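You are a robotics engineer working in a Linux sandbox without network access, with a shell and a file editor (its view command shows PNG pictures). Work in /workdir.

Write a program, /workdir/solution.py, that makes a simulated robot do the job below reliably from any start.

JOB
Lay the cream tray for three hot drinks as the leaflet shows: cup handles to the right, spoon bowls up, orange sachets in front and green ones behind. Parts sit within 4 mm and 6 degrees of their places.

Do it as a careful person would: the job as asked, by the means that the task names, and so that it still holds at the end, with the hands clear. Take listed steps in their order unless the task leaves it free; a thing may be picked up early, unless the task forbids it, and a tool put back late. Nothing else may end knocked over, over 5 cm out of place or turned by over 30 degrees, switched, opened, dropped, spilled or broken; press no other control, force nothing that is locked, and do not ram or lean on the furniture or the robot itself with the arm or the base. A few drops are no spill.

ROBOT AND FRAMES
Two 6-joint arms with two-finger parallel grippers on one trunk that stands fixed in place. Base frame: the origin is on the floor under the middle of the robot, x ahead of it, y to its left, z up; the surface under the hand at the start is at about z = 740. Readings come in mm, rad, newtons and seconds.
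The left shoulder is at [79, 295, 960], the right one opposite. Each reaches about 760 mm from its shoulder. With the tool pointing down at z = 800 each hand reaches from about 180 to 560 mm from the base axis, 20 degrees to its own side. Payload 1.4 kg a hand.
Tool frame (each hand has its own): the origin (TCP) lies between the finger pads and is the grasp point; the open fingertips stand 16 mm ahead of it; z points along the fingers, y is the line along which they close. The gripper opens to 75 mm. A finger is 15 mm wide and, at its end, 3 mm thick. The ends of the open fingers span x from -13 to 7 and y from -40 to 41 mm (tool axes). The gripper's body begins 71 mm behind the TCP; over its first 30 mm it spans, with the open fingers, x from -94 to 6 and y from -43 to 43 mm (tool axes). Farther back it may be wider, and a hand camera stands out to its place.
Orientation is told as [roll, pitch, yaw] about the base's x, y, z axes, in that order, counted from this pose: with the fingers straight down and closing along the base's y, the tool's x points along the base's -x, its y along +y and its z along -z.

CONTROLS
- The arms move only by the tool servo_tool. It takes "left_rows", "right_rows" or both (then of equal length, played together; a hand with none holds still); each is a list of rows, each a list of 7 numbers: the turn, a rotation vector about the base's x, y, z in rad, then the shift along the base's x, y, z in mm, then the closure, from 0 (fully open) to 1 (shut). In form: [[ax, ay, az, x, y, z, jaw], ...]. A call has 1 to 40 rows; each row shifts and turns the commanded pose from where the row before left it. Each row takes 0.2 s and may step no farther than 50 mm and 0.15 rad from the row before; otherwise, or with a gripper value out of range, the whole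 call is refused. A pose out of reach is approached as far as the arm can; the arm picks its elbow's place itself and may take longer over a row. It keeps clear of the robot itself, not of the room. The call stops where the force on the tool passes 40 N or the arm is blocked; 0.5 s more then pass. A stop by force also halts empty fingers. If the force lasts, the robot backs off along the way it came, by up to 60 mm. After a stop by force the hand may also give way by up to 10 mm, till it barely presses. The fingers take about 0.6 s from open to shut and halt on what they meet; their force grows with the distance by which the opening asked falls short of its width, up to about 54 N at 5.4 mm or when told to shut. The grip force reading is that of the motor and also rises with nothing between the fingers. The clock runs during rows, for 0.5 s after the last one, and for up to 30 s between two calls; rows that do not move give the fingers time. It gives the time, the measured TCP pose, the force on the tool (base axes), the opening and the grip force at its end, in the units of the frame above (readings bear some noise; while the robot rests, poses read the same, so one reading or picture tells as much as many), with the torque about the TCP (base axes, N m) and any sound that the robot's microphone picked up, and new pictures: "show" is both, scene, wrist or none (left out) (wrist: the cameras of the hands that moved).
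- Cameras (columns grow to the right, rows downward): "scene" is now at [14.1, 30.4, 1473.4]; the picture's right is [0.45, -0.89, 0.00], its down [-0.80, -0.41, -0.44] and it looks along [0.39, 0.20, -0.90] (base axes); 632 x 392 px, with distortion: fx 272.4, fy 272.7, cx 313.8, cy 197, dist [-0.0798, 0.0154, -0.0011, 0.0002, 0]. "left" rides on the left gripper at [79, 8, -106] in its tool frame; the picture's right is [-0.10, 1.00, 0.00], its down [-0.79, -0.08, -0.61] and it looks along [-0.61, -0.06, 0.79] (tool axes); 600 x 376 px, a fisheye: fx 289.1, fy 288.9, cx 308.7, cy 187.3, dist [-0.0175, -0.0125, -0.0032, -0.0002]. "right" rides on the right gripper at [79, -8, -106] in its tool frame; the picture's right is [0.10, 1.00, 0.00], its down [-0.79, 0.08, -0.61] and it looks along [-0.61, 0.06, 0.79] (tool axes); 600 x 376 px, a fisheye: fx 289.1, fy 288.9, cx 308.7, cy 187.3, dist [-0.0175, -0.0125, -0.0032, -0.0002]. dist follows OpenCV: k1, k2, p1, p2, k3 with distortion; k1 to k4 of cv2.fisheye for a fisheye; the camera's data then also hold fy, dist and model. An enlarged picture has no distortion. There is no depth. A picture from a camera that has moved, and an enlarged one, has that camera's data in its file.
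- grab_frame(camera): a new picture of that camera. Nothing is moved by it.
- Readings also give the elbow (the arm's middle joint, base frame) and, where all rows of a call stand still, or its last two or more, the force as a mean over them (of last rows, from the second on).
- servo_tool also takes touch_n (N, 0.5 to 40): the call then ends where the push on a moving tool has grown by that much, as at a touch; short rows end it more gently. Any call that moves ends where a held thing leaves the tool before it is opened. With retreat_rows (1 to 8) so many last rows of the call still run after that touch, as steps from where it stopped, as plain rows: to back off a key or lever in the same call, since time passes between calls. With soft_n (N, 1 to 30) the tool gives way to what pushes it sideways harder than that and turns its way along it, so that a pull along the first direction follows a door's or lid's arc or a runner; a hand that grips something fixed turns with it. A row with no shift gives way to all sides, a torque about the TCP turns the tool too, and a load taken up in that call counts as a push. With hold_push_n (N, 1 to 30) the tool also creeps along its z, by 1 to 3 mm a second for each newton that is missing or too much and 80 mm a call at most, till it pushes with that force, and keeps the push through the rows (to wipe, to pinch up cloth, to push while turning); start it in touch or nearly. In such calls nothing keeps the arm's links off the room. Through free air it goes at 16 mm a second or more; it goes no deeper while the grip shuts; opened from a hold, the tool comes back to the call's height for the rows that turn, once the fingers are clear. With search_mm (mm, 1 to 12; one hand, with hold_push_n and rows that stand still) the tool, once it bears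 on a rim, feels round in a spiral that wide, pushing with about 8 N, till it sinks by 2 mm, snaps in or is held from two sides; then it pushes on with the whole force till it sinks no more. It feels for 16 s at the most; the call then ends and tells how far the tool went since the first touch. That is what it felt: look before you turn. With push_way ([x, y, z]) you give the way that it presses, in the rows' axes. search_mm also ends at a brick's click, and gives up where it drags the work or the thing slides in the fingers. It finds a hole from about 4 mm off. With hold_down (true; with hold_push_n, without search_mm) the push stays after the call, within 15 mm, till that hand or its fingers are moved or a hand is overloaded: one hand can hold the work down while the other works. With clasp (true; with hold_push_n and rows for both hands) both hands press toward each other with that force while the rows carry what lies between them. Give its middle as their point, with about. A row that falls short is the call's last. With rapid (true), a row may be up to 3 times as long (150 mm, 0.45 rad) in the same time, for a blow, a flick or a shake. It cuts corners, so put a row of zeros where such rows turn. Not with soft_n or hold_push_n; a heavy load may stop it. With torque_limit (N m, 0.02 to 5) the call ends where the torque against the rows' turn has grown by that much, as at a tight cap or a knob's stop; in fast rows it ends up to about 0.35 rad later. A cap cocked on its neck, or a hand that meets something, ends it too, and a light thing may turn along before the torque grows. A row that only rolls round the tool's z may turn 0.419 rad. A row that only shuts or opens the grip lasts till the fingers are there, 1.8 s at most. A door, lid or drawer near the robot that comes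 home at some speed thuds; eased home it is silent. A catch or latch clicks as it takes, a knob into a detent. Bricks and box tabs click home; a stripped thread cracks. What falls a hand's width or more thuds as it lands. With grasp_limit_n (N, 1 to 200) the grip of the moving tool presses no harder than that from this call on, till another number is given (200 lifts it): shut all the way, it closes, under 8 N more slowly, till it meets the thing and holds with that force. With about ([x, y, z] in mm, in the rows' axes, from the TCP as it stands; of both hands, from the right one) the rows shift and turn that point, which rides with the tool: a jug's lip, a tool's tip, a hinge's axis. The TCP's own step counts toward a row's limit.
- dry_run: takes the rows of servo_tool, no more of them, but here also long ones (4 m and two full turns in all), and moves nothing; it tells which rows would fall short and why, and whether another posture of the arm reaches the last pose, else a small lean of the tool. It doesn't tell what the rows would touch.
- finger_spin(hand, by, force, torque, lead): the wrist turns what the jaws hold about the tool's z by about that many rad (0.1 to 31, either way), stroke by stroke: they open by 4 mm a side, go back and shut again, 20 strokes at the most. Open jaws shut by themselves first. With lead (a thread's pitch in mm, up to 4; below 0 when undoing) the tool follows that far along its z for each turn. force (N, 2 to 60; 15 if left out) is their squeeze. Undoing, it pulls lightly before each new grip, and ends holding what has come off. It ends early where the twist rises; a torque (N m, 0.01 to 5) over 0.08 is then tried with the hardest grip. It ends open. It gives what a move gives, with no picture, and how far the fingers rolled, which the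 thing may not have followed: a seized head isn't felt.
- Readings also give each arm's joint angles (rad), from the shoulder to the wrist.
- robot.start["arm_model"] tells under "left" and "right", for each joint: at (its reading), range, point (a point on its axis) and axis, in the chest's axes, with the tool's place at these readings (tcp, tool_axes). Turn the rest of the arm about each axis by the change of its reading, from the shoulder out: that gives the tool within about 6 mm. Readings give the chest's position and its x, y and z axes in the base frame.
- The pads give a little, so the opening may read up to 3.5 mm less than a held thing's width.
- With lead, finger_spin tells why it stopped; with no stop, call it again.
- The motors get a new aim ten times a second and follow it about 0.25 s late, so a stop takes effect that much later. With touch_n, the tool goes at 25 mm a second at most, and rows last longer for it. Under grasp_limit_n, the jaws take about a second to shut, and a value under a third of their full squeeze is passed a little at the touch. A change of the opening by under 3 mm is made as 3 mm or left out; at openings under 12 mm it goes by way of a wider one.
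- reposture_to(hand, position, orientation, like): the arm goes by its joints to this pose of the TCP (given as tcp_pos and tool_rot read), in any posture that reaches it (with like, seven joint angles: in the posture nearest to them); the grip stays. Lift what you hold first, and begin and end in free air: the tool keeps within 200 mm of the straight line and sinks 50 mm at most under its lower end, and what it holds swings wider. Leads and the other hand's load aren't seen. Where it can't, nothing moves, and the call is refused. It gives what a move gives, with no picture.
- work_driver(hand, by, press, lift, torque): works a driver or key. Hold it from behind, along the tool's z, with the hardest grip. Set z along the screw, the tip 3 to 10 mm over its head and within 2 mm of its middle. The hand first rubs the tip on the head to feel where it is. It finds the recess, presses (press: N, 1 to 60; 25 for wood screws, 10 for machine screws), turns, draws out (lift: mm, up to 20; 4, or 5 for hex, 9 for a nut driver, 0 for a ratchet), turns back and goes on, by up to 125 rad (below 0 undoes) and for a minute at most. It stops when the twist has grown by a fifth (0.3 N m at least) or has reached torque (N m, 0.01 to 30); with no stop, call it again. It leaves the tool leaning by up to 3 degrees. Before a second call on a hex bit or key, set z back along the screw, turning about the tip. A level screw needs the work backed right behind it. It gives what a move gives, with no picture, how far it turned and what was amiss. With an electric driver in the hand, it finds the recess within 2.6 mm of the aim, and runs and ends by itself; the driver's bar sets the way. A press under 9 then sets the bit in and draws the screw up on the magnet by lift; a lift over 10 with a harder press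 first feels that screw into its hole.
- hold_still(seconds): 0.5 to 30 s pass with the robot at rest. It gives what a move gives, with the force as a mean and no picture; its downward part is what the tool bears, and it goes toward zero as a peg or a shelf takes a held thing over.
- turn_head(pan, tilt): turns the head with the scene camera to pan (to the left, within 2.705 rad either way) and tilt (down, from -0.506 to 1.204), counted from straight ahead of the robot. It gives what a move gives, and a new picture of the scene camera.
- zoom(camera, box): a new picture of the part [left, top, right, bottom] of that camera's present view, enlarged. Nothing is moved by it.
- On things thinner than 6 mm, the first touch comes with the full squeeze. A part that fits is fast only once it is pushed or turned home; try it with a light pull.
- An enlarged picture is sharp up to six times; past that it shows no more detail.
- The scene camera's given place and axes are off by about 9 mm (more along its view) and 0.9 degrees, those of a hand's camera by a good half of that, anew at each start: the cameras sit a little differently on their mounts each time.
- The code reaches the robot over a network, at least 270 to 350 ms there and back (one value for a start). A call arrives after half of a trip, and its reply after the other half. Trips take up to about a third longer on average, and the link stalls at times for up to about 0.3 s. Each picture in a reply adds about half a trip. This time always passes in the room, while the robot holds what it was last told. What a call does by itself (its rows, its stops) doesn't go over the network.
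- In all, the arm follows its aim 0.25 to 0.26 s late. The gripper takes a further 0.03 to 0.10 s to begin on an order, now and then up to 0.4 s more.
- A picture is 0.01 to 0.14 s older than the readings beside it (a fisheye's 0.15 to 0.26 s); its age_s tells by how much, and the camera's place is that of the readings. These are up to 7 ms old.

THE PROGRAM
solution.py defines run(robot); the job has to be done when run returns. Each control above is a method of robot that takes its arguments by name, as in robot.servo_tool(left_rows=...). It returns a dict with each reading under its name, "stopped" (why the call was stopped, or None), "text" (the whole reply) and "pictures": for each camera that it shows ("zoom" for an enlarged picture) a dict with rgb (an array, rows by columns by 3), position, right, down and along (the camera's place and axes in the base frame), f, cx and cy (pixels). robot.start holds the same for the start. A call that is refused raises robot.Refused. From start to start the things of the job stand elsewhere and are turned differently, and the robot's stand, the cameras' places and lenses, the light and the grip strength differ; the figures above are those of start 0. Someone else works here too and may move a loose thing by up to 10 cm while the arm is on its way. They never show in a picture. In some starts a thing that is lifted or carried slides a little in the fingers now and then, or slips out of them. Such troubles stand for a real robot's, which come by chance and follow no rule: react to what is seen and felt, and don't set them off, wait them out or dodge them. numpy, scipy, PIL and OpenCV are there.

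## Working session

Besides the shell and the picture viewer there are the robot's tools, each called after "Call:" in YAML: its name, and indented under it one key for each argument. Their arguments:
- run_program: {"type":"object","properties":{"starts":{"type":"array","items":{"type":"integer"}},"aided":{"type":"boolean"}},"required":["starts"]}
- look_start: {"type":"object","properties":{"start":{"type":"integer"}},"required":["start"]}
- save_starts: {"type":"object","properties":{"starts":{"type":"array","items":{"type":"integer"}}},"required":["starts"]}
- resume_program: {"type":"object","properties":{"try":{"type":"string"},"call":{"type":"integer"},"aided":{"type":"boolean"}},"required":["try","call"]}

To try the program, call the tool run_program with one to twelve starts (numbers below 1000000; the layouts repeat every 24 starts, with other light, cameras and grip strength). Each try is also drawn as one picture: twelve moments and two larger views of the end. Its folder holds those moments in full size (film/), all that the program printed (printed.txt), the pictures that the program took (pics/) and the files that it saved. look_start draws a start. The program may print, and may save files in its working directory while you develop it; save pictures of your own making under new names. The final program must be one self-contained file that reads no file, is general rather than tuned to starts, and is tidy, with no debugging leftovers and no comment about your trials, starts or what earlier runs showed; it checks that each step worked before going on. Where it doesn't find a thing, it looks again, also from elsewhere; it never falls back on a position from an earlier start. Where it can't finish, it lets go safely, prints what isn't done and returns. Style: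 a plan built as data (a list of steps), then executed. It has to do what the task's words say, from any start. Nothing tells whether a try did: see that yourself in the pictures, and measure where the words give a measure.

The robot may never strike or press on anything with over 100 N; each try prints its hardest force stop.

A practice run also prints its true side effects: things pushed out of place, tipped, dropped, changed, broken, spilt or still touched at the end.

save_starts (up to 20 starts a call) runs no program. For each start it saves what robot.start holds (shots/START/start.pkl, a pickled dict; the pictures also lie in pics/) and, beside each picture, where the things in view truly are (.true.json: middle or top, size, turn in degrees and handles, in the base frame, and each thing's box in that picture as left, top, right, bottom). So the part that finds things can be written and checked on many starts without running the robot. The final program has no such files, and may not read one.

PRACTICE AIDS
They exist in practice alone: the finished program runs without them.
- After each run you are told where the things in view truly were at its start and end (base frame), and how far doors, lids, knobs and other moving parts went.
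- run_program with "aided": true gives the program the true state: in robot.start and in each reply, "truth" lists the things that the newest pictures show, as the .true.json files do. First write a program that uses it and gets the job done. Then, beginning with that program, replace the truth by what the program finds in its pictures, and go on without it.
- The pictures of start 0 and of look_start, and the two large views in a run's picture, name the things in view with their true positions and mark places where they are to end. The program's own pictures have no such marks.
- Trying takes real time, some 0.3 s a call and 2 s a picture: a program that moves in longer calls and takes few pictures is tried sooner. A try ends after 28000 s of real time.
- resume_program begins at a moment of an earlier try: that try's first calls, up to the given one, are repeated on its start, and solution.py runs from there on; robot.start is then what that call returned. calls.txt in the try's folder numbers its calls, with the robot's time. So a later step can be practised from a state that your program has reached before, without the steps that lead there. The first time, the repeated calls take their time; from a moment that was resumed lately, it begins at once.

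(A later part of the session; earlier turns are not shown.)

```bash
cd /workdir; cat src/c_view.py
```

```text
# ------------------------------------------------------------------ pictures and edge fitting

class View:
    """One picture with its lens, the pose of its camera, and the arm that carries the camera, if one does."""

    def __init__(self, picture, camera=None, arm=None):
        self.rgb = np.asarray(picture["rgb"], np.float32)
        self.height, self.width = self.rgb.shape[:2]
        axes = np.array([picture["right"], picture["down"], picture["along"]], float).T
        self.pose = pose(picture["position"], Rotation.from_matrix(axes).as_matrix()) if camera is None else camera
        self.arm, self.gradients = arm, {}
        self.focal = np.array([picture["f"], picture.get("fy", picture["f"])], float)
        self.centre = np.array([picture["cx"], picture["cy"]], float) - 0.5
        self.fisheye = picture.get("model") == "fisheye"
        self.dist = np.asarray(picture.get("dist", np.zeros(5)), float)

    def project(self, P):
        """Camera coordinates to pixels; what lies out of the lens's field gets far-off pixels."""
        k, xy, z = self.dist, P[..., :2], P[..., 2:]
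        if self.fisheye:
            r = np.maximum(np.hypot(xy[..., :1], xy[..., 1:]), 1e-9)
            t = np.minimum(np.arctan2(r, z), 1.5)
            t2 = t * t
            xy = xy / r * t * (1 + t2 * (k[0] + t2 * (k[1] + t2 * (k[2] + t2 * k[3]))))
        else:
            xy = xy / np.maximum(z, 1.0)
        if k.any() and not self.fisheye:
            r2 = np.minimum((xy * xy).sum(-1, keepdims=True), 3.0)
            x, y = xy[..., :1], xy[..., 1:]
            skew = np.concatenate([2 * k[2] * x * y + k[3] * (r2 + 2 * x * x),
                                   k[2] * (r2 + 2 * y * y) + 2 * k[3] * x * y], -1)
            xy = xy * (1 + r2 * (k[0] + r2 * k[1])) + skew
        return xy * self.focal + self.centre

    def pixels(self, points):
        return self.project(apply(inverse(self.pose), points))

    def rays(self, pixels):
        """Pixels to unit directions in camera coordinates."""
        pixels = np.asarray(pixels, float)
        guess = (pixels - self.centre) / self.focal
        for _ in range(12):
            r = np.maximum(np.linalg.norm(guess, axis=-1, keepdims=True), 1e-9)
            d = (np.concatenate([guess / r * np.sin(r), np.cos(r)], -1) if self.fisheye
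                 else np.concatenate([guess, np.ones_like(r)], -1))
            guess = guess + (pixels - self.project(100 * d)) / self.focal
        return unit(d)

    def sample(self, pixels, image=None):
        uv = np.asarray(pixels, np.float32)
        flat = uv.reshape(-1, 2)
        padded = np.pad(flat, ((0, -len(flat) % 256), (0, 0))).reshape(-1, 256, 2)
        out = cv2.remap(self.rgb if image is None else image, padded, None, cv2.INTER_LINEAR,
                        borderMode=cv2.BORDER_REPLICATE)
        return out.reshape(-1, *out.shape[2:])[:len(flat)].reshape(*uv.shape[:-1], *out.shape[2:])

    def gradient(self, kind, blur):
        """For each pixel the way in which an edge of this kind would face outward; its length tends to 1."""
        if (kind, blur) not in self.gradients:
            image = cv2.GaussianBlur(self.rgb, (0, 0), blur) + 10
            light = image.sum(-1, keepdims=True)
            if kind in (ANY, WHITE):
                planes = np.log(image) / 2
            elif kind in (DARK, BLACK, BRIGHT):
                planes = np.log(light) / (-2 if kind == BRIGHT else 2)
            else:
                planes = -(image @ HUES[kind])[..., None] / light
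            g = np.stack(np.gradient(planes, axis=(1, 0)), -1) * 3 * blur
            length = np.linalg.norm(g, axis=-1, keepdims=True)
            strongest = length.argmax(2)[:, :, None]
            directions = np.take_along_axis(g / (0.05 + length), strongest, 2)
            self.gradients[kind, blur] = directions[:, :, 0].astype(np.float32)
        return self.gradients[kind, blur]

    def shows(self, pixels, border=3):
        u, v = pixels[..., 0], pixels[..., 1]
        inside = (u >= border) & (u < self.width - border) & (v >= border) & (v < self.height - border)
        return inside & (np.hypot(u - self.centre[0], v - self.centre[1]) < self.focal[0]) if self.fisheye else inside


# What changes across an edge, from its inner to its outer side: anything, the brightness, or the thing's colour.
ANY, DARK, BRIGHT, WHITE, BLACK, RED, GREEN, BLUE, YELLOW, ORANGE, PURPLE = range(11)
COLOURS = {"white": WHITE, "black": BLACK, "red": RED, "green": GREEN, "blue": BLUE, "yellow": YELLOW,
           "orange": ORANGE, "purple": PURPLE}
HUES = np.array([[0, 0, 0]] * 5 + [[1, -.5, -.5], [-.35, 1, -.65], [-.9, -.1, 1], [.75, .25, -1], [1, -.15, -.85],
                                   [.15, -1, .85]], np.float32)


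def colour_share(rgb, kind):
    """The share of these samples, which are scaled so that white is about 1, that show the colour."""
    light = rgb.mean(-1)
    chroma = (rgb - light[..., None]) / (3 * light[..., None] + 0.15)
    strength = np.linalg.norm(chroma, axis=-1)
    if kind == WHITE:
        return np.mean((strength < 0.06) & (light > 0.2), -1)
    if kind == BLACK:
        return np.mean((strength < 0.06) & (light < 0.33), -1)
    return np.mean((strength > 0.05) & (chroma @ unit(HUES[kind]) > 0.85 * strength), -1)


@dataclass
class Edges:
    """Points on a model's edges, with their tangents, outward directions, kinds and weights."""
    at: np.ndarray
    along: np.ndarray
    out: np.ndarray
    kind: np.ndarray
    weight: np.ndarray

    @staticmethod
    def of(at, along, out, kind, weight=1.0):
        n = len(at)
        return Edges(at, np.broadcast_to(along, (n, 3)), np.broadcast_to(out, (n, 3)),
                     np.broadcast_to(kind, n), np.broadcast_to(weight, n).astype(float))

    @staticmethod
    def join(parts):
        return Edges(*(np.concatenate([getattr(p, name) for p in parts]) for name in Edges.__annotations__))

    def __len__(self):
        return len(self.at)

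    def __getitem__(self, chosen):
        return Edges(*(getattr(self, name)[chosen] for name in Edges.__annotations__))

    def thinned(self, count):
        return self[np.linspace(0, len(self) - 1, min(count, len(self))).astype(int)]

    def moved(self, T):
        R = T[:3, :3].T
        return Edges(apply(T, self.at), self.along @ R, self.out @ R, self.kind, self.weight)


def edge_pixels(view, edges):
    """Pixels and outward unit normals of edges given in the base frame."""
    uv = view.pixels(edges.at)
    tangent = unit(view.pixels(edges.at + 0.3 * edges.along) - uv)
    normal = tangent[:, ::-1] * [1, -1]
    side = ((view.pixels(edges.at + 0.3 * edges.out) - uv) * normal).sum(1)
    return uv, normal * np.where(side < 0, -1, 1)[:, None]


def edge_strength(inner, outer, kind):
    """How well the colours (edges, samples, 3) on the two sides suit each kind of edge; 0.1 is a plain one."""
    light_in, light_out = inner.sum(-1) + 30, outer.sum(-1) + 30
    hue, kind = HUES[kind][:, None], kind[:, None]
    tint = (inner * hue).sum(-1) / light_in - (outer * hue).sum(-1) / light_out
    rise = (light_out - light_in) / (light_in + light_out)
    change = np.abs(outer - inner).sum(-1) / (light_in + light_out)
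    return np.select([(kind == ANY) | (kind == WHITE), (kind == DARK) | (kind == BLACK), kind == BRIGHT],
                     [change, rise, -rise], tint + 0.2 * change)


def find_edges(view, uv, normal, kind, reach):
    """Offset along each normal of the likeliest edge within reach (pixels), and its strength."""
    step = 0.5
    count = int(np.ceil(reach / step)) + 3
    offsets = np.arange(-count, count + 1) * step
    line = uv[:, None] + offsets[:, None] * normal[:, None]
    across = normal[:, None, ::-1] * [1, -1]
    profile = sum(view.sample(line + s * across) for s in (-1.5, -.5, .5, 1.5)) / 4
    strength = edge_strength(profile[:, :-4], profile[:, 4:], kind)
    slope = np.linalg.norm(profile[:, 4:] - profile[:, :-4], axis=-1)
    offsets = offsets[2:-2]
    peak = (slope[:, 1:-1] >= slope[:, :-2]) & (slope[:, 1:-1] > slope[:, 2:])
    merit = np.sqrt(np.maximum(strength[:, 1:-1], 0)) * peak * np.exp(-0.5 * (offsets[1:-1] / reach) ** 2)
    best = merit.argmax(1) + 1
    rows = np.arange(len(uv))
    a, b, c = slope[rows, best - 1], slope[rows, best], slope[rows, best + 1]
    fine = np.clip(0.5 * (a - c) / np.minimum(a - 2 * b + c, -1e-6), -.5, .5)
    return offsets[best] + fine * step, np.where(merit.max(1) > 0, strength[rows, best], 0)


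def edge_merit(view, uv, normal, kind, blur):
    """How well edges would suit the picture at the pixels (edges, trials, 2): a change across and none along."""
    merit = np.zeros(uv.shape[:2])
    for k in np.unique(kind):
        g, n = view.sample(uv[kind == k], view.gradient(k, blur)), normal[kind == k, None]
        across = g[..., 0] * n[..., 0] + g[..., 1] * n[..., 1]
        along = g[..., 0] * n[..., 1] - g[..., 1] * n[..., 0]
        merit[kind == k] = (np.abs(across) if k in (ANY, WHITE) else across) - 0.8 * np.abs(along)
    return merit


def best_shift(view, edges, reach, blur=1.2):
    """The shift in the picture, within reach (pixels), that brings the edges best onto the picture's; and its merit."""
    edges = edges.thinned(200)
    uv, normal = edge_pixels(view, edges)
    axis = np.arange(-reach, reach + 0.1, 1.25 * blur)
    shifts = np.stack(np.meshgrid(axis, axis), -1).reshape(-1, 2)
    at = uv[:, None] + shifts
    merit = edges.weight @ (edge_merit(view, at, normal, edges.kind, blur) * view.shows(at, 0)) / edges.weight.sum()
    best = (merit * (1 - 0.15 * (shifts ** 2).sum(1) / reach ** 2)).argmax()
    return shifts[best], merit[best]


@dataclass(eq=False)
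class Fit:
    x: np.ndarray
    covariance: np.ndarray
    tally: dict

    def seen(self, thing):
        """How many edge points of the thing should be in view."""
        return self.tally[thing][1]

    def support(self, thing):
        """The share of them that the pictures bear out."""
        return self.tally[thing][0] / max(self.seen(thing), 10)


NEAR, WIDE, VERY_WIDE = (4, 2.5, 1.5), (9, 6, 4, 2.5, 1.5), (14, 12, 9, 6, 4, 2.5, 1.5)


def fit_edges(pairs, outline, assume, prior, reaches, start=None):
    """Find the parameters for which the things' outlines lie on the edges in the views.

    `pairs` are (view, thing); `outline(view, thing)` gives the visible edges in the thing's frame; `assume(x)` sets
    the poses of views and things for parameters x, whose prior has zero mean and this covariance.
    """
    stiffness = np.linalg.inv(prior)
    x = np.zeros(len(prior)) if start is None else np.array(start, float)
    for reach in reaches:
        probes = []
        for step in 0.01 * np.eye(len(x)):
            assume(x + step)
            probes.append([inverse(view.pose) @ thing.pose for view, thing in pairs])
        assume(x)
        rows, gaps, weights, owners = [np.zeros((0, len(x)))], [[]], [[]], [[]]
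        for i, (view, thing) in enumerate(pairs):
            edges = outline(view, thing)
            if len(edges):
                uv, normal = edge_pixels(view, edges.moved(thing.pose))
                gap, strength = find_edges(view, uv, normal, edges.kind, reach)
                moved = view.project(apply(np.array([probe[i] for probe in probes]), edges.at))
                rows.append(((moved - uv) * normal).sum(-1).T / 0.01)
                gaps.append(gap)
                weights.append(edges.weight * np.clip((strength - 0.012) / 0.05, 0, 1))
                owners.append(np.full(len(edges), i))
        J, gap, weight, owner = np.vstack(rows), *map(np.concatenate, (gaps, weights, owners))
        dx = np.zeros(len(x))
        for scale in reach * np.array([1, .7, .5, .35, .35]):
            w = weight / (1 + ((gap - J @ dx) / scale) ** 2) ** 2 / (1.0 + 0.25 * reach) ** 2
            information = J.T @ (J * w[:, None]) + stiffness
            dx = np.linalg.solve(information, J.T @ (w * gap) - stiffness @ x)
        x = x + dx
    assume(x)
    good = (np.abs(gap - J @ dx) < 1.2) & (weight > 0.12)
    tally = {thing: np.zeros(2) for _, thing in pairs}
    for i, (_, thing) in enumerate(pairs):
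        tally[thing] += good[owner == i].sum(), (owner == i).sum()
    return Fit(x, np.linalg.inv(information), tally)
```

```bash
cd /workdir; cat src/e_world.py | head -420
```

```text
# ------------------------------------------------------------------ what the robot knows of its table

WORK_AREA = np.array([[180.0, -580.0], [820.0, 880.0]])
PLATE_FRONT, PLATE_TOP = 163.5, 860.0      # the plate that carries the arms
HEAD_POSES = ((0.3, 1.0), (0.1, 0.9), (0.6, 0.9))      # pan and tilt
NOWHERE = shift(z=-3000)
HEAD_CAMERA_SPREAD = (9, 9, 12, 1, 1, 1)
STEADY = (1e-3,) * 6
FOUND, FOUND_LEVEL = (10, 10, 4, 8, 8, 8), (8, 8, 0.3, 0.1, 0.1, 5)
TRAY_DRIFT = (0.5, 0.5, 1e-3, 1e-3, 1e-3, 0.15)
SEEN_FROM_AFAR = (2.5, 2.5, 2.0, 1.0, 1.0, 2.0)
SLIDING = np.array([1, 0, 1, 0, 1, 0])      # the ways in which a thing can slide between the fingers
SEEN_WELL, SEEN_IN_PART, BORNE_OUT = 25, 18, 0.5
CREAM = np.array([1.0, 0.98, 0.88])


def spread(deviations):
    return np.diag(np.square(deviations, dtype=float))


def anywhere(points):
    return np.ones(points.shape[:-1])


def shaded(points, eye, spheres):
    """Which of the points lie behind one of the spheres; those round the eye itself do not count."""
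    ranges = np.linalg.norm(points - eye, axis=1, keepdims=True)
    centres, radii = spheres[:, :3] - eye, spheres[:, 3]
    distances = np.linalg.norm(centres, axis=1)
    ahead = (points - eye) / ranges @ centres.T
    crossed = (distances ** 2 - ahead ** 2 < radii ** 2) & (ahead > 0) & (ahead < ranges + radii)
    return crossed[:, distances > radii + 15].any(1)


@dataclass(eq=False)
class Thing:
    """A thing whose pose is kept in the frame of its support, so that it moves along with that."""
    name: str
    shape: Shape
    colour: int = ANY
    local: np.ndarray = None
    covariance: np.ndarray = None
    support: "Thing" = None
    last: np.ndarray = None     # its pose when it was lost
    backdrop: list = ()         # the head's pictures from when it was last seen standing
    refuted: tuple = ()         # poses in which it seemed to lie, till a closer look

    @property
    def lost(self):
        return self.pose[2, 3] < 0

    @property
    def fallen(self):
        return tilt_of(self.pose) > 50

    @property
    def grasps(self):
        """Its shape's grasps and, if it has fallen over, those from above."""
        up = self.pose[2, :3]
        low = turn(Z, np.arctan2(-up[1], -up[0]) / DEG) @ self.shape.low_grasps
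        return np.vstack([self.shape.grasps, low]) if self.fallen else self.shape.grasps

    @property
    def lift(self):
        """How far it has to be lifted to be clear of all that stands round it."""
        return max(self.shape.lift, self.support.shape.wall if self.support else 0)

    @property
    def frame(self):
        return self.support.pose if self.support else np.eye(4)

    @property
    def pose(self):
        return self.frame @ self.local

    @pose.setter
    def pose(self, T):
        self.local = inverse(self.frame) @ T

    @property
    def level(self):
        return self.support.level + 1 if self.support else 0

    @property
    def solids(self):
        return [solid.moved(self.pose) for solid in self.shape.solids]

    @property
    def middle(self):
        return apply(self.pose, self.shape.middle)

    def put(self, T, deviations, support=None):
        self.support, self.covariance = support, spread(deviations)
        self.pose = T

    def lose(self):
        self.last = self.pose
        self.put(NOWHERE, FOUND)

    def seen(self, T, covariance, doubt=STEADY):
        """Take in a fitted pose; a round thing keeps its turn."""
        if not self.shape.period:
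            T = T @ turn(Z, yaw_of(self.pose) - yaw_of(T))
        self.pose, self.covariance = T, covariance + spread(self.shape.drift) + spread(doubt)
        if not self.shape.flat and tilt_of(T) < 3.0:
            self.pose = upright(*self.middle - self.shape.middle, yaw_of(T))
            keep = np.array([1, 1, 1, 0.3, 0.3, 1])
            self.covariance = self.covariance * np.outer(keep, keep)


class World:
    """The things on the table, placed in the frame of the head camera, and the ways to look at them."""

    def __init__(self, robot, arms):
        self.robot, self.arms, self.things = robot, arms, []
        self.scene = self.tray = None
        self.panorama = []      # the head's latest pictures of the whole table
        self.plate = block(0, 0, PLATE_FRONT + 3, 440, 800, PLATE_TOP + 3)
        self.whites = {}

    def other(self, arm):
        return self.arms[arm is self.arms[0]]

    def load(self, thing):
        """The thing, if there is one, and all that stands on it."""
        return [thing, *(other for other in self.things if other.support is thing)] if thing else []

    def solids(self, but=()):
        return [self.plate] + [solid for thing in self.things if thing not in but for solid in thing.solids]

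    def hidden(self, view, points, thing=None):
        """Which of the points lie behind another thing or behind the robot."""
        eye = view.pose[:3, 3]
        hidden = np.zeros(len(points), bool)
        for solid in self.solids(but=[thing]):
            hidden |= solid.hides(points, eye, 0.3)
        for arm in self.arms:
            own = arm is view.arm
            spheres = arm.spheres(view.pose @ inverse(arm.mount) if own else None)
            hidden |= shaded(points, eye, spheres + [0, 0, 0, 2 - own])
        return hidden

    def outline(self, view, thing):
        edges = thing.shape.edges(apply(inverse(thing.pose), view.pose[:3, 3]), thing.colour)
        edges = edges[view.shows(view.pixels(apply(thing.pose, edges.at)))]
        return edges[~self.hidden(view, apply(thing.pose, edges.at), thing)]

    def fit(self, views, things, reaches, landmarks=(), camera=spread(STEADY), start=None):
        """Fit the first view's camera, with this covariance, and the things to the pictures; landmarks stay put.

        A thing in the hand that took the first view moves with the camera, and within the fingers.
        """
        eye, origin, arm = views[0], views[0].pose, views[0].arm
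        poses, frames = [thing.pose for thing in things], [inverse(thing.frame) for thing in things]

        def assume(x):
            eye.pose = nudged(origin, x[:6])
            for thing, T, frame, delta in zip(things, poses, frames, x[6:].reshape(-1, 6)):
                if arm and thing is arm.held:
                    thing.local = eye.pose @ inverse(arm.mount) @ nudged(np.eye(4), delta) @ arm.first_grip
                else:
                    thing.local = frame @ nudged(T, delta)
        prior = block_diag(camera, *[thing.covariance for thing in things])
        start = None if start is None else np.pad(start, (0, len(prior) - len(start)))
        return fit_edges(list(product(views, [*things, *landmarks])), self.outline, assume, prior, reaches, start)

    def balance(self, view):
        """Learn from the tray's cream floor how white looks to this camera."""
        points = apply(self.tray.pose, [(x, y, TRAY.FLOOR) for x in range(-105, 20, 15) for y in range(-180, 181, 15)])
        points = points[view.shows(view.pixels(points)) & ~self.hidden(view, points, self.tray)]
        if len(points) > 20:
            white = np.median(view.sample(view.pixels(points)), axis=0) / CREAM
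            overexposed = white[0] > 250
            self.whites[view.arm] = np.full(3, white.max()) if overexposed else white

    def colours(self, view, pixels):
        return view.sample(pixels) / self.whites.get(view.arm, 200.0)

    def colour_seen(self, view, thing):
        """How much of what lies just within the thing's outline has its colour."""
        edges = self.outline(view, thing)
        edges = edges[edges.kind == thing.colour].moved(thing.pose)
        if thing.colour == ANY or len(edges) < 5:
            return 1.0
        uv, normal = edge_pixels(view, edges)
        scale = view.focal[0] / norm(thing.middle - view.pose[:3, 3])
        return colour_share(self.colours(view, uv - normal * max(1.8 * scale, 1.5)), thing.colour)

    def zoom(self, point, radius, view=None):
        """An enlarged picture round a point: of the head's camera, or of the one that has just taken this view."""
        view = view or self.scene
        half = min(radius / norm(point - view.pose[:3, 3]) * view.focal[0], view.height / 2)
        middle = np.clip(view.pixels(point), half, np.array([view.width, view.height]) - half)
        box = [float(v) for v in (*middle - half, *middle + half)]
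        reply = self.robot.zoom(camera=view.arm.name if view.arm else "scene", box=box)
        return View(reply["pictures"]["zoom"], view.pose, view.arm)

    def close_up(self, thing):
        return self.zoom(thing.middle, max(1.15 * thing.shape.radius, 165))

    def look_over(self):
        self.panorama = [self.zoom(np.array([400.0, y, MAT]), 440) for y in (480, -150)]

    def open_ground(self, view, thing):
        """A picture that is 1 where nothing that is known stands in the way."""
        v, u = np.mgrid[:view.height:6, :view.width:6]
        rays = view.rays(np.c_[u.ravel(), v.ravel()]) @ view.pose[:3, :3].T
        points = view.pose[:3, 3] + rays * (MAT + 22 - view.pose[2, 3]) / np.minimum(rays[:, 2:], -0.05)
        free = ~self.hidden(view, points, thing).reshape(v.shape)
        return cv2.resize(free.astype(np.float32), (view.width, view.height))

    def novelty(self, thing):
        """A function that tells at points whether the head's pictures have changed since the thing last stood."""
        maps = []
        for old, new in zip(thing.backdrop, self.panorama):
            change = cv2.GaussianBlur(np.sqrt(new.rgb) - np.sqrt(old.rgb), (0, 0), 1.3)
            change = np.abs(change - cv2.GaussianBlur(change, (0, 0), 8)).max(-1)
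            changed = cv2.dilate(np.float32(change > 5 * np.median(change)), np.ones((3, 3)))
            maps.append((new, np.maximum(changed, (1 - self.open_ground(new, thing)) / 3)))

        def look_up(view, image, points):
            uv = view.pixels(points)
            return np.where(view.shows(uv), view.sample(uv, image), 1)
        return lambda points: np.min([look_up(view, image, points) for view, image in maps], axis=0)

    def sightings(self, view, thing, area, rests, novelty):
        """Poses within the area at which the thing's outline would suit the picture, with their merits."""
        shape, ground, found = thing.shape, self.open_ground(view, thing), []
        distance = norm(view.pose[:3, 3] - [*np.mean(area, axis=0), MAT])
        step, cell = 4.0, 4.0 * np.clip(distance // 16, 12, 50)
        axis = np.arange(-cell / 2 - step, cell / 2 + step + 0.1, step)
        shifts = np.stack(np.meshgrid(axis, axis, [0]), -1).reshape(-1, 3)
        blur = round(float(np.interp(view.focal[0] / distance, (0.6, 1.5, 6.0), (1.2, 3.0, 9.0))), 1)
        for x, y in product(*[np.arange(low + cell / 2, high + cell / 2, cell) for low, high in area.T]):
            if view.shows(view.pixels(shifts + [x, y, MAT])).mean() < 0.2 or novelty(shifts + [x, y, MAT]).max() < 0.5:
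                continue
            for rest in rests:
                T = shift(x, y, MAT) @ rest
                edges = shape.body(apply(inverse(T), view.pose[:3, 3]), thing.colour).thinned(shape.samples).moved(T)
                if not len(edges):
                    continue
                uv = view.pixels(edges.at[:, None] + shifts)
                shown = view.sample(uv, ground) * view.shows(uv)
                normal = edge_pixels(view, edges)[1]
                merit = edge_merit(view, uv, normal, edges.kind, blur) * novelty(edges.at[:, None] + shifts)
                merit = edges.weight @ (merit * shown) / np.maximum(edges.weight @ shown, 0.65 * edges.weight.sum())
                highest = maximum_filter(merit.reshape(len(axis), -1), 5).ravel()
                peaks = np.flatnonzero((merit == highest) & (merit > 0.05))
                coloured = edges.kind == thing.colour
                if thing.colour != ANY and coloured.any() and len(peaks):
                    within = (uv[:, peaks] - 2 * blur * normal[:, None])[coloured].swapaxes(0, 1)
                    merit[peaks] *= 0.2 + np.minimum(colour_share(self.colours(view, within), thing.colour), 0.6)
                found += [(merit[i], view, pose(shifts[i]) @ T) for i in peaks]
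        return found

    def face(self, view, thing):
        """Turn a round thing so that its handle or its tubes suit the picture."""
        trials = []
        for yaw in np.arange(0, thing.shape.period, 4.0):
            T = thing.pose @ turn(Z, yaw)
            marks = thing.shape.marks(apply(inverse(T), view.pose[:3, 3]), thing.colour)
            if marks is None:
                return
            if len(marks):
                uv, normal = edge_pixels(view, marks.moved(T))
                merit = edge_merit(view, uv[:, None], normal, marks.kind, 1.2)[:, 0] * view.shows(uv)
                trials.append((merit.sum() / (len(marks) + 10), yaw))
        if trials:
            thing.pose = thing.pose @ turn(Z, max(trials)[1])

    def quality(self, view, thing, fit):
        return fit.support(thing) * min(1, fit.seen(thing) / SEEN_WELL, 2.5 * self.colour_seen(view, thing))

    def pin_down(self, view, thing):
        """Fit a thing whose pose is known only roughly, from several beginnings. Returns how good the best fit is."""
        rough, best = thing.pose, (0.0, thing.pose, thing.covariance)
        doubt = spread(FOUND if thing.shape.tips else FOUND_LEVEL)
        beginnings = [(0, 0, 0, 0, 0), (4, 0, 0, 0, 0), (-4, 0, 0, 0, 0), (0, 4, 0, 0, 0), (0, -4, 0, 0, 0)]
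        if thing.shape.tips:
            beginnings += [(0, 0, 0, 11, 0), (0, 0, 0, -11, 0), (0, 0, 0, 0, 11), (0, 0, 0, 0, -11)]
        for delta in beginnings:
            thing.pose, thing.covariance = rough, doubt
            start = nudged(pose(thing.middle), [*delta, 0]) @ inverse(pose(thing.middle)) @ rough
            self.fit([view], [thing], WIDE[:3], start=np.r_[np.zeros(6), difference(start, rough)])
            self.face(view, thing)
            fit = self.fit([view], [thing], WIDE[1:])
            merit = self.quality(view, thing, fit)
            if merit > best[0]:
                best = merit, thing.pose, fit.covariance[6:, 6:]
            if merit > 0.85:
                break
        thing.pose, thing.covariance = best[1:]
        return best[0]

    def may_be(self, thing, T):
        """Whether there is room for the thing at this pose, and no close look has refuted it."""
        ends = [(0, 0, 0), 2 * thing.shape.middle]
        return (all(solid.distance(apply(T, thing.shape.middle)) > -6 for solid in self.solids(but=[thing]))
                and all(np.abs(apply(T, ends) - apply(wrong, ends)).max() > 12 for wrong in thing.refuted))

    def candidates(self, thing, views, area, rests, novelty=anywhere):
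        """The few likeliest poses of the thing, each with the view that shows it."""
        thing.pose, chosen = NOWHERE, []
        found = sorted((s for view in views for s in self.sightings(view, thing, area, rests, novelty)),
                       key=lambda s: -s[0])
        for merit, view, T in found:
            core = apply(T, thing.shape.middle)
            if len(chosen) == 4 or merit < 0.6 * found[0][0] and chosen:
                break
            if all(norm(core - c) > 25 for c, _, _ in chosen) and self.may_be(thing, T):
                chosen.append((core, view, T))
        return [candidate[1:] for candidate in chosen]

    def search(self, thing, views, area=WORK_AREA, least=BORNE_OUT):
        """Look for a lost thing all over the area. Returns whether it was found with at least this quality.

        Many edges look like a fallen thing's, so one counts only where the picture has changed.
        """
        best, tiers = (least, NOWHERE, thing.covariance), [(rests, anywhere) for rests in thing.shape.rests]
        tiers += [(rests, self.novelty(thing)) for rests in thing.shape.falls if thing.backdrop]
        for view, T, novelty in ((*c, novelty) for rests, novelty in tiers
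                                 for c in self.candidates(thing, views, area, rests, novelty)):
            thing.pose = T
            view = view if view.arm else self.close_up(thing)
            quality = self.pin_down(view, thing) * self.may_be(thing, thing.pose)
            if quality:
                quality *= min(1, 1.5 * novelty(apply(thing.pose, self.outline(view, thing).at)).mean())
            note("sighting", thing.name, T[:3, 3], tilt_of(T), round(quality, 2))
            best = max(best, (quality, thing.pose, thing.covariance), key=lambda b: b[0])
            if quality > 0.7:
                break
        thing.pose = best[1]
        if not thing.lost:
            thing.seen(*best[1:], np.multiply(SEEN_FROM_AFAR, 1 if thing.shape.tips else [1, 1, 1, .1, .1, .3]))
        return not thing.lost

    def search_at(self, thing, places):
        """Look for a lost thing at these places. Returns the best fit's quality, pose and support; it stays lost."""
        best = 0.0, NOWHERE, None
        for place in places:
            thing.put(place.nearest(thing.last), FOUND, place.support)
            view = self.close_up(thing)
            fit, thing.pose = self.best_fit([view], thing, WIDE, (3, 3, 0.5, 3, 3, 12))
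            quality = self.quality(view, thing, fit)
            note("  sought at", thing.name, thing.pose[:3, 3], quality)
            best = max(best, (quality, thing.pose, place.support), key=lambda b: b[0])
        thing.put(NOWHERE, FOUND)
        return best

    def agreement(self, thing, views):
        """How well the pictures bear out the pose that the thing is believed to have; 1 if they do not show it."""
        view, before = max(views, key=lambda view: len(self.outline(view, thing))), (thing.local, thing.covariance)
        for again in (False, True):
            view = self.close_up(thing) if again and not view.arm else view
            thing.covariance = spread((2, 2, 1, 1, 1, 2) if thing.shape.tips else (1, 1, 0.3, 0.1, 0.1, 0.3))
            fit = self.fit([view], [thing], NEAR)
            thing.local, thing.covariance = before
            note("doubt", thing.name, fit.support(thing), fit.seen(thing))
            if fit.seen(thing) < SEEN_WELL or fit.support(thing) >= BORNE_OUT:
                break
        return fit.support(thing) if fit.seen(thing) >= SEEN_WELL else 1.0

    def best_fit(self, views, thing, reaches, deviations):
        """The best of the fits from several beginnings, and its pose."""
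        before, attempts = (thing.local, thing.covariance), []
        spun = [thing.local @ lean @ turn(Z, twist) for twist, lean in product(range(30, 360, 30), SPOON.LEANS[:5])]
        for starts in self.starts(thing, views), spun:
            for start in starts:
                thing.local, thing.covariance = start, spread(deviations)
                fit = self.fit(views, [thing], reaches)
                attempts.append(((fit.support(thing) - 0.4) * fit.seen(thing) - 2.5 * bool(attempts), fit, thing.pose))
                if fit.support(thing) > 0.85 and not thing.fallen:
                    break
            thing.local, thing.covariance = before
            _, fit, T = max(attempts, key=lambda attempt: attempt[0])
            if fit.support(thing) > 0.7 or thing.fallen or not thing.shape.slim:
                break
        return fit, T

    def untwist(self, views, spoon):
        """Turn a spoon about its axis till its bowl suits the pictures best; in each it may shift a little."""
        poses = spoon.pose @ np.array([turn(Z, yaw) for yaw in np.arange(-8, 9)])
        merits = [sum(best_shift(view, hull_outline(apply(T, SPOON.BOWL), view.pose[:3, 3], ANY, 1.0), 9, 0.8)[1]
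                      for view in views) for T in poses]
        spoon.pose = poses[gaussian_filter1d(merits, 1.2).argmax()]

    def measure(self, thing, hand_views=()):
        """Fit a thing, and what stands on it, to a close picture of the head camera and to any of a hand's."""
        views, load = [self.zoom(thing.middle, 125), *hand_views], self.load(thing)
        for each in load:
            doubt = FOUND if each.fallen else each.shape.settling
            fit, T = self.best_fit(views, each, WIDE if hand_views else WIDE[1:], doubt)
            if each.fallen and min(fit.support(each) / 0.55, fit.support(each) * fit.seen(each) / 33 / len(views)) < 1:
                each.refuted += (each.pose,)
                each.lose()
            elif fit.seen(each) >= SEEN_IN_PART and fit.support(each) > BORNE_OUT - 0.1 * bool(hand_views):
                each.seen(T, fit.covariance[6:, 6:])
                for view in hand_views if each is thing else ():
                    self.fit([view], [], NEAR, [thing], spread(REST_SPREAD))
                if len(hand_views) > 1 and each.shape is SPOON and not each.fallen:
                    self.untwist(hand_views, each)
            note("measure", each, fit)
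        record(self, views[0], views[1:], load, [each.pose for each in load])

    def starts(self, thing, views):
        """The believed pose of a thing on its support, and others that a fit would not reach from there."""
        believed, shape = thing.local, thing.shape
        starts = [believed @ wobble for wobble in (np.eye(4), *shape.wobbles)]
        if thing.fallen:
            sight = unit(thing.middle - views[0].pose[:3, 3])
            tips = [turn(Z, 180)] if shape.slim else [turn(Y, 20), turn(Y, -20), turn(Z, 25), turn(Z, -25)] * shape.flat
            area = thing.middle[:2] + [[-48], [48]]
            rivals = [pose(far * sight) @ believed for far in (0, -9, 9, 18, -18, 28)]
            rivals += [T for view, rests in product(views[1:], shape.falls)
                       for _, T in self.candidates(thing, [view], area, rests)]
            thing.local = believed
            starts = [T @ pose(shape.middle) @ tip @ pose(-shape.middle) for T in rivals for tip in (np.eye(4), *tips)]
        elif shape.slim and thing.last is not None:     # one that has been lost may have got turned about
            starts.append(believed @ turn(Z, 180))
```

```bash
cd /workdir; sed -n 420,610p src/e_world.py; cat dev/l2.py dev/lib.py | head -120
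```

```text
            starts.append(believed @ turn(Z, 180))
        elif not shape.flat and shape.period and len(self.load(thing)) == 1:
            self.face(views[0], thing)
            starts.append(thing.local)
            thing.local = believed
        return starts

    def find_tray(self):
        """Find the tray, and by it the true pose of the head camera."""
        tray = Thing("tray", TRAY)
        for pan, tilt in HEAD_POSES:
            self.scene = View(self.robot.turn_head(pan=pan, tilt=tilt)["pictures"]["scene"])
            self.look_over()
            for _, T in (c for rests in TRAY.rests for c in self.candidates(tray, self.panorama, WORK_AREA, rests)):
                tray.put(T, (30, 30, 0.1, 0.02, 0.02, 4))
                view = self.close_up(tray)
                fit = self.fit([view], [tray], VERY_WIDE + WIDE, camera=spread(HEAD_CAMERA_SPREAD))
                if fit.support(tray) > 0.6:
                    self.scene.pose, self.tray = view.pose, tray
                    tray.covariance = spread(TRAY_DRIFT)
                    self.things.append(tray)
                    self.balance(view)
                    return
        raise Trouble("the tray is not in view")

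    def find_plate(self):
        """The robot's plate hides the front of the table. Its edge is the first change outward from its plain top."""
        view = self.zoom(np.array([PLATE_FRONT, 0, PLATE_TOP]), 260)
        x, y = np.meshgrid(np.arange(-36.0, 36), np.arange(-200.0, 201, 8))
        colours = view.sample(view.pixels(np.stack([x + PLATE_FRONT, y, np.full_like(x, PLATE_TOP)], -1)))
        colours = cv2.blur(colours, (1, 3))
        change = edge_strength(colours[:, :-4], colours[:, 4:], np.full(len(y), ANY))
        slope, offset = siegelslopes(x[0, 3 + (change > 0.045).argmax(1)], y[:, 0])
        self.plate = self.plate.moved(upright(offset, 0, 0, -slope / DEG))
        note("plate", offset, -slope / DEG)

    def expect(self, name, shape, colour):
        """A thing that is yet to be found."""
        self.things.append(Thing(name, shape, colour, self.tray.pose))
        self.things[-1].lose()
        return self.things[-1]

    def add(self, name, shape, support, local):
        thing = Thing(name, shape, ANY, local, spread((1.5, 1.5, 0.2, 0.5, 1.5, 1.5)), support)
        self.things.append(thing)
        return thing

    def find_sachets(self, box):
        """Read the colour that stands in each slot of the supply box."""
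        box.shape = BOX
        sachets = [self.add("sachet", SACHET, box, shift(x, y, BOX.FLOOR)) for x, y in slot_places(0, 0)]
        view = self.close_up(box)
        band = np.array([(-3, y, z) for y in np.linspace(-25, 25, 11) for z in (72, 75, 78)])
        for sachet in sachets:
            seen = self.colours(view, view.pixels(apply(sachet.pose, band)))
            colour = max(("orange", "purple", "green"), key=lambda name: colour_share(seen, COLOURS[name]))
            sachet.name, sachet.colour = colour + " sachet", COLOURS[colour]
            note(colour, colour_share(seen, sachet.colour))
        self.fit([view], [box, *sachets], WIDE[1:])

    def find_spoons(self, stand):
        spoons = [self.add("spoon", SPOON, stand, shift(x, 0, STAND.FLOOR)) for x in STAND.HOLES]
        self.fit([self.close_up(stand)], [stand, *spoons], WIDE[1:])

    def hand_view(self, arm):
        picture = arm.play_rows([], show="wrist")["pictures"][arm.name]
        return View(picture, arm.tool @ arm.mount, arm)

    def look_at_fingers(self, view):
        """Learn how the camera sits on the hand. Returns whether the picture shows that."""
        arm = view.arm
        fingers, mount = Thing("fingers", Fingers(arm.width), local=np.eye(4)), arm.mount
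        edges, fits = fingers.shape.body(None, ANY), []

        def assume(x):
            view.pose = nudged(mount, x)
        for depth in (0, 6, -6, 12, -12, 18, -18, 24, -24):
            start = np.r_[depth * mount[:3, 2], 0, 0, 0]
            assume(start)
            start[:3] -= 0.42 * mount[:3, :2] @ best_shift(view, edges, 36)[0]
            fits.append(fit_edges([(view, fingers)], lambda *_: edges, assume,
                                  arm.covariance[MOUNT, MOUNT], WIDE, start))
            if fits[-1].support(fingers) > 0.85:
                break
        fit = max(fits, key=lambda fit: fit.support(fingers))
        note("fingers", fit.x, len(fits), fit.support(fingers))
        if fit.support(fingers) > 0.7:
            arm.learn(np.eye(len(arm.errors))[MOUNT], fit.x, fit.covariance)
        view.pose = arm.tool @ arm.mount
        return fit.support(fingers) > 0.7

    def look(self, arm, things=(), helpers=(), extra=(), view=None):
        """Fit the hand, these things and what it holds to a picture of its camera and any of the head's.

        Helpers are fitted too but need not show. Returns the things that the pictures do not bear out; unless there
        are none, nothing is learnt.
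        """
        view, tray = view or self.hand_view(arm), self.tray
        things = [*things, *([arm.held] if arm.held else [])]
        loose = [*things, *helpers, tray]
        camera, jacobian = arm.camera_belief()
        doubt = jacobian @ arm.covariance @ jacobian.T
        before, attempts = [(thing.local, thing.covariance) for thing in loose], []
        standing_free = any(not (thing.support or thing is arm.held) for thing in things)
        may_pivot = extra and arm.held and arm.held.shape.flat
        for farther in (None, 0, -9, 9)[:4 if standing_free else 3 if may_pivot else 2]:
            boldly = farther is not None
            view.pose, start = camera, np.zeros(6 + 6 * len(loose))
            tray.covariance = spread(TRAY_DRIFT if extra else STEADY)
            if arm.held:
                arm.held.covariance = spread(arm.held.shape.play)
                start[6 * len(things):6 * len(things) + 6] = difference(arm.grip @ inverse(arm.first_grip), np.eye(4))
            if boldly:
                self.guess_shifts([view, *extra], things, farther, start)
            fit = self.fit([view, *extra], loose, VERY_WIDE if boldly else WIDE, camera=doubt, start=start)
            supports = {thing: fit.support(thing) for thing in (*things, tray)
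                        if fit.seen(thing) >= (200 if thing is tray else 10)}
            known = list(supports.values()) or [0]
            merit = np.mean(known) - 0.05 * boldly - 0.05 * bool(arm.held and farther)
            attempts.append((merit, fit, supports, view.pose, [thing.pose for thing in loose]))
            for thing, state in zip(loose, before):
                thing.local, thing.covariance = state
            if min(known) > 0.65:
                break
        _, fit, supports, view.pose, poses = max(attempts, key=lambda attempt: attempt[0])
        note("look", arm, fit, things, len(attempts))
        record(self, view, extra, loose, poses)
        missed = [thing for thing, support in supports.items() if support < 0.42]
        if missed:
            return missed
        for i, (thing, T) in sorted(enumerate(zip(loose, poses), 1), key=lambda entry: entry[1][0].level):
            part = slice(6 * i, 6 * i + 6)
            if thing is arm.held:
                arm.grip = arm.mount @ inverse(view.pose) @ T
                if extra or norm(fit.x[part] / thing.shape.play) > 3:
                    slide = fit.x[part] * (SLIDING if thing.shape.flat else 1)
                    arm.first_grip = nudged(np.eye(4), slide) @ arm.first_grip
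            elif thing in supports or fit.support(thing) > BORNE_OUT:
                thing.seen(T, fit.covariance[part, part])
        arm.learn(jacobian, fit.x[:6], fit.covariance[:6, :6])
        return []

    def guess_pivot(self, views, arm):
        """How a flat thing has most likely pivoted and slid between the fingers."""
        thing, trials = arm.held, []
        slides = np.array([(x, 0, z) for x, z in product(np.arange(-14, 14.1, 1.4), repeat=2)])
        for angle in np.arange(-70, 70.1, 2.5):
            thing.pose, merit = arm.tool @ turn(Y, angle) @ arm.first_grip, np.zeros(len(slides))
            for view in views:
                edges = self.outline(view, thing).moved(thing.pose)
                if len(edges):
                    uv = view.pixels(edges.at[:, None] + slides @ arm.tool[:3, :3].T)
                    suits = edge_merit(view, uv, edge_pixels(view, edges)[1], edges.kind, 1.2)
                    merit += edges.weight @ np.tanh(suits / 0.3)
            trials.append((merit.max(), *slides[merit.argmax()], 0, angle, 0))
        note("  pivot", np.round(max(trials), 1))
        thing.covariance = spread(thing.shape.play * (1 + 15 * SLIDING))
        return max(trials)[1:]

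    def guess_shifts(self, views, things, farther, start):
        """Where a fit from the believed poses fails, begin it from the best shift of each outline in the pictures."""
        arm, moves = views[0].arm, {}
        for i, thing in sorted(enumerate([self.tray, *things]), key=lambda entry: entry[1].level):
            view, edges = max(((view, self.outline(view, thing)) for view in views[:None if i else 1]),
                              key=lambda v: len(v[1]))
            if len(edges) < (10 if i else 80):
                continue
            if thing is arm.held and thing.shape.flat and farther and len(views) > 1:
                start[6 * i:6 * i + 6] = self.guess_pivot(views, arm)
                continue
            edges = edges.moved(thing.pose)
            middle, centre = view.pixels(edges.at).mean(0), edges.at.mean(0)
            offset = best_shift(view, edges, 22 if i else 40)[0]
            seen, expected = view.rays([middle + offset, middle]) @ view.pose[:3, :3].T
            seen = rotvec_matrix(start[3:6] * DEG * (view is views[0])) @ seen
            move = norm(centre - view.pose[:3, 3]) * (seen - expected) - moves.get(thing.support, 0)
            if i == 0:
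                start[3:6] = np.cross(seen, expected) / DEG
            elif thing is arm.held:
                start[6 * i:6 * i + 3] += move @ arm.tool[:3, :3] * SLIDING[:3]
                thing.covariance = spread(thing.shape.play * (1 + 3 * SLIDING if thing.shape.flat else np.full(6, 3)))
            elif thing.shape.flat and thing.support:
                lever = max(centre[2] - thing.pose[2, 3], 40)
                start[6 * i + 3:6 * i + 6] = np.clip(np.cross(Z, move) / lever / DEG, -8, 8)
                thing.covariance = thing.covariance + 4 * spread(thing.shape.settling)
            else:
                start[6 * i:6 * i + 3] = moves[thing] = move + farther * seen * (not thing.support)
                doubt = (6, 6, 4, 3, 3, 4) if thing.shape.tips else (6, 6, 0, 0, 0, 2)
                thing.covariance = thing.covariance + spread(doubt)
exec(open('/workdir/dev/t4.py').read())
def handview(W,run,n,name='left'):
    arm=W.arms[name=='right'];p=pic(f'/workdir/runs/{run}/pics/{n:03d}_{name}.png');C=View(p).pose;T=C@inverse(arm.drawn_mount)
    arm.q=arm.chain.joints(T);arm.reading=T;arm.width=16;arm.update();v=View(p,arm.tool@arm.mount,arm);W.look(arm,view=v)
    z=View(pic(f'/workdir/runs/{run}/pics/{n+1:03d}_zoom.png'),v.pose,arm);return z
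def loadrun(run):
    W=load(run+'/end.pkl',int(run.split('start')[1])%24);D=pickle.load(open(f'/workdir/runs/{run}/end.pkl','rb'))
    for a in W.arms: W.whites[a]=D['whites'][a.name]
    return W
if __name__=='__main__':
    ims=[]
    for run,hv,hz,T0 in (('039_start170',(314,317),320,(477.2,264.9,755.9,None)),('039_start170',(328,331),335,None),('039_start170',(376,379),382,None),('039_start165',(248,252),255,None)):
        W=loadrun(run);t=[x for x in W.things if x.shape is SPOON and not x.support][0];t.lose()
        V=[handview(W,run,n) for n in hv];h=View(pic(f'/workdir/runs/{run}/pics/{hz:03d}_zoom.png'),W.scene.pose)
        for a in W.arms: a.q=PARKED[a.name];a.reading=a.chain.tool(a.q);a.update()
        r=h.rays([[h.width/2,h.height/2]])[0]@h.pose[:3,:3].T;c=h.pose[:3,3]+r*(756-h.pose[2,3])/r[2]
        t.put(upright(*c,100)@turn(Y,90)@shift(z=-61),FOUND);W.zoom=lambda *a:h
        def note(*w):
            if w[0]=='measure': print(run,round(w[2].support(t),2),w[2].seen(t))
        t0=time.time();print('start',apply(inverse(W.tray.pose),t.middle));W.measure(t,V);T=inverse(W.tray.pose)@t.pose;print(apply(T,t.shape.middle),T[:3,2],T[:3,0],time.time()-t0)
        ims+=[cv2.resize(draw(W,v,[t],1),(330,330)) for v in (h,*V)]
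    grid(ims,6)
import pickle,glob,os,sys,time
os.environ.setdefault('OMP_NUM_THREADS','1');os.environ.setdefault('OPENBLAS_NUM_THREADS','1')
for f in sorted(glob.glob('/workdir/src/*.py')): exec(compile(open(f).read(),f,'exec'))
exec(open('/workdir/dev/fake.py').read())
np.set_printoptions(precision=2,suppress=True,linewidth=170)
def draw(W,view,things,s=1.0,gamma=.7,crop=None):
    im=cv2.resize((255*(view.rgb[...,::-1]/255)**gamma).astype(np.uint8),None,fx=s,fy=s,interpolation=cv2.INTER_CUBIC)
    for t in things:
        e=W.outline(view,t)
        if len(e)==0: continue
        uv,n=edge_pixels(view,e.moved(t.pose));gap,st=find_edges(view,uv,n,e.kind,1.5)
        for u,g,k in zip(uv,gap,st): cv2.circle(im,tuple(np.round(((u+.5)*s-.5)*16).astype(int)),16,(255,0,255) if abs(g)<1 and k>.02 else (0,255,255),-1,cv2.LINE_AA,4)
    if crop is not None:
        c=(view.pixels(crop[0])*s).astype(int);r=crop[1];im=np.pad(im,((r,r),(r,r),(0,0)));c=np.clip(c,0,[im.shape[1]-2*r,im.shape[0]-2*r]);im=im[c[1]:c[1]+2*r,c[0]:c[0]+2*r]
    return im
def grid(ims,cols,out='/workdir/m.png'):
    H=max(i.shape[0] for i in ims);W=max(i.shape[1] for i in ims)
    M=np.zeros((H*((len(ims)+cols-1)//cols),W*cols,3),np.uint8)
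    for k,i in enumerate(ims): M[k//cols*H:k//cols*H+i.shape[0],k%cols*W:k%cols*W+i.shape[1]]=i
    cv2.imwrite(out,M)
import json
def pic(path):
    d=json.load(open(path[:-4]+'.json'));d['rgb']=cv2.imread(path)[...,::-1];return d
```

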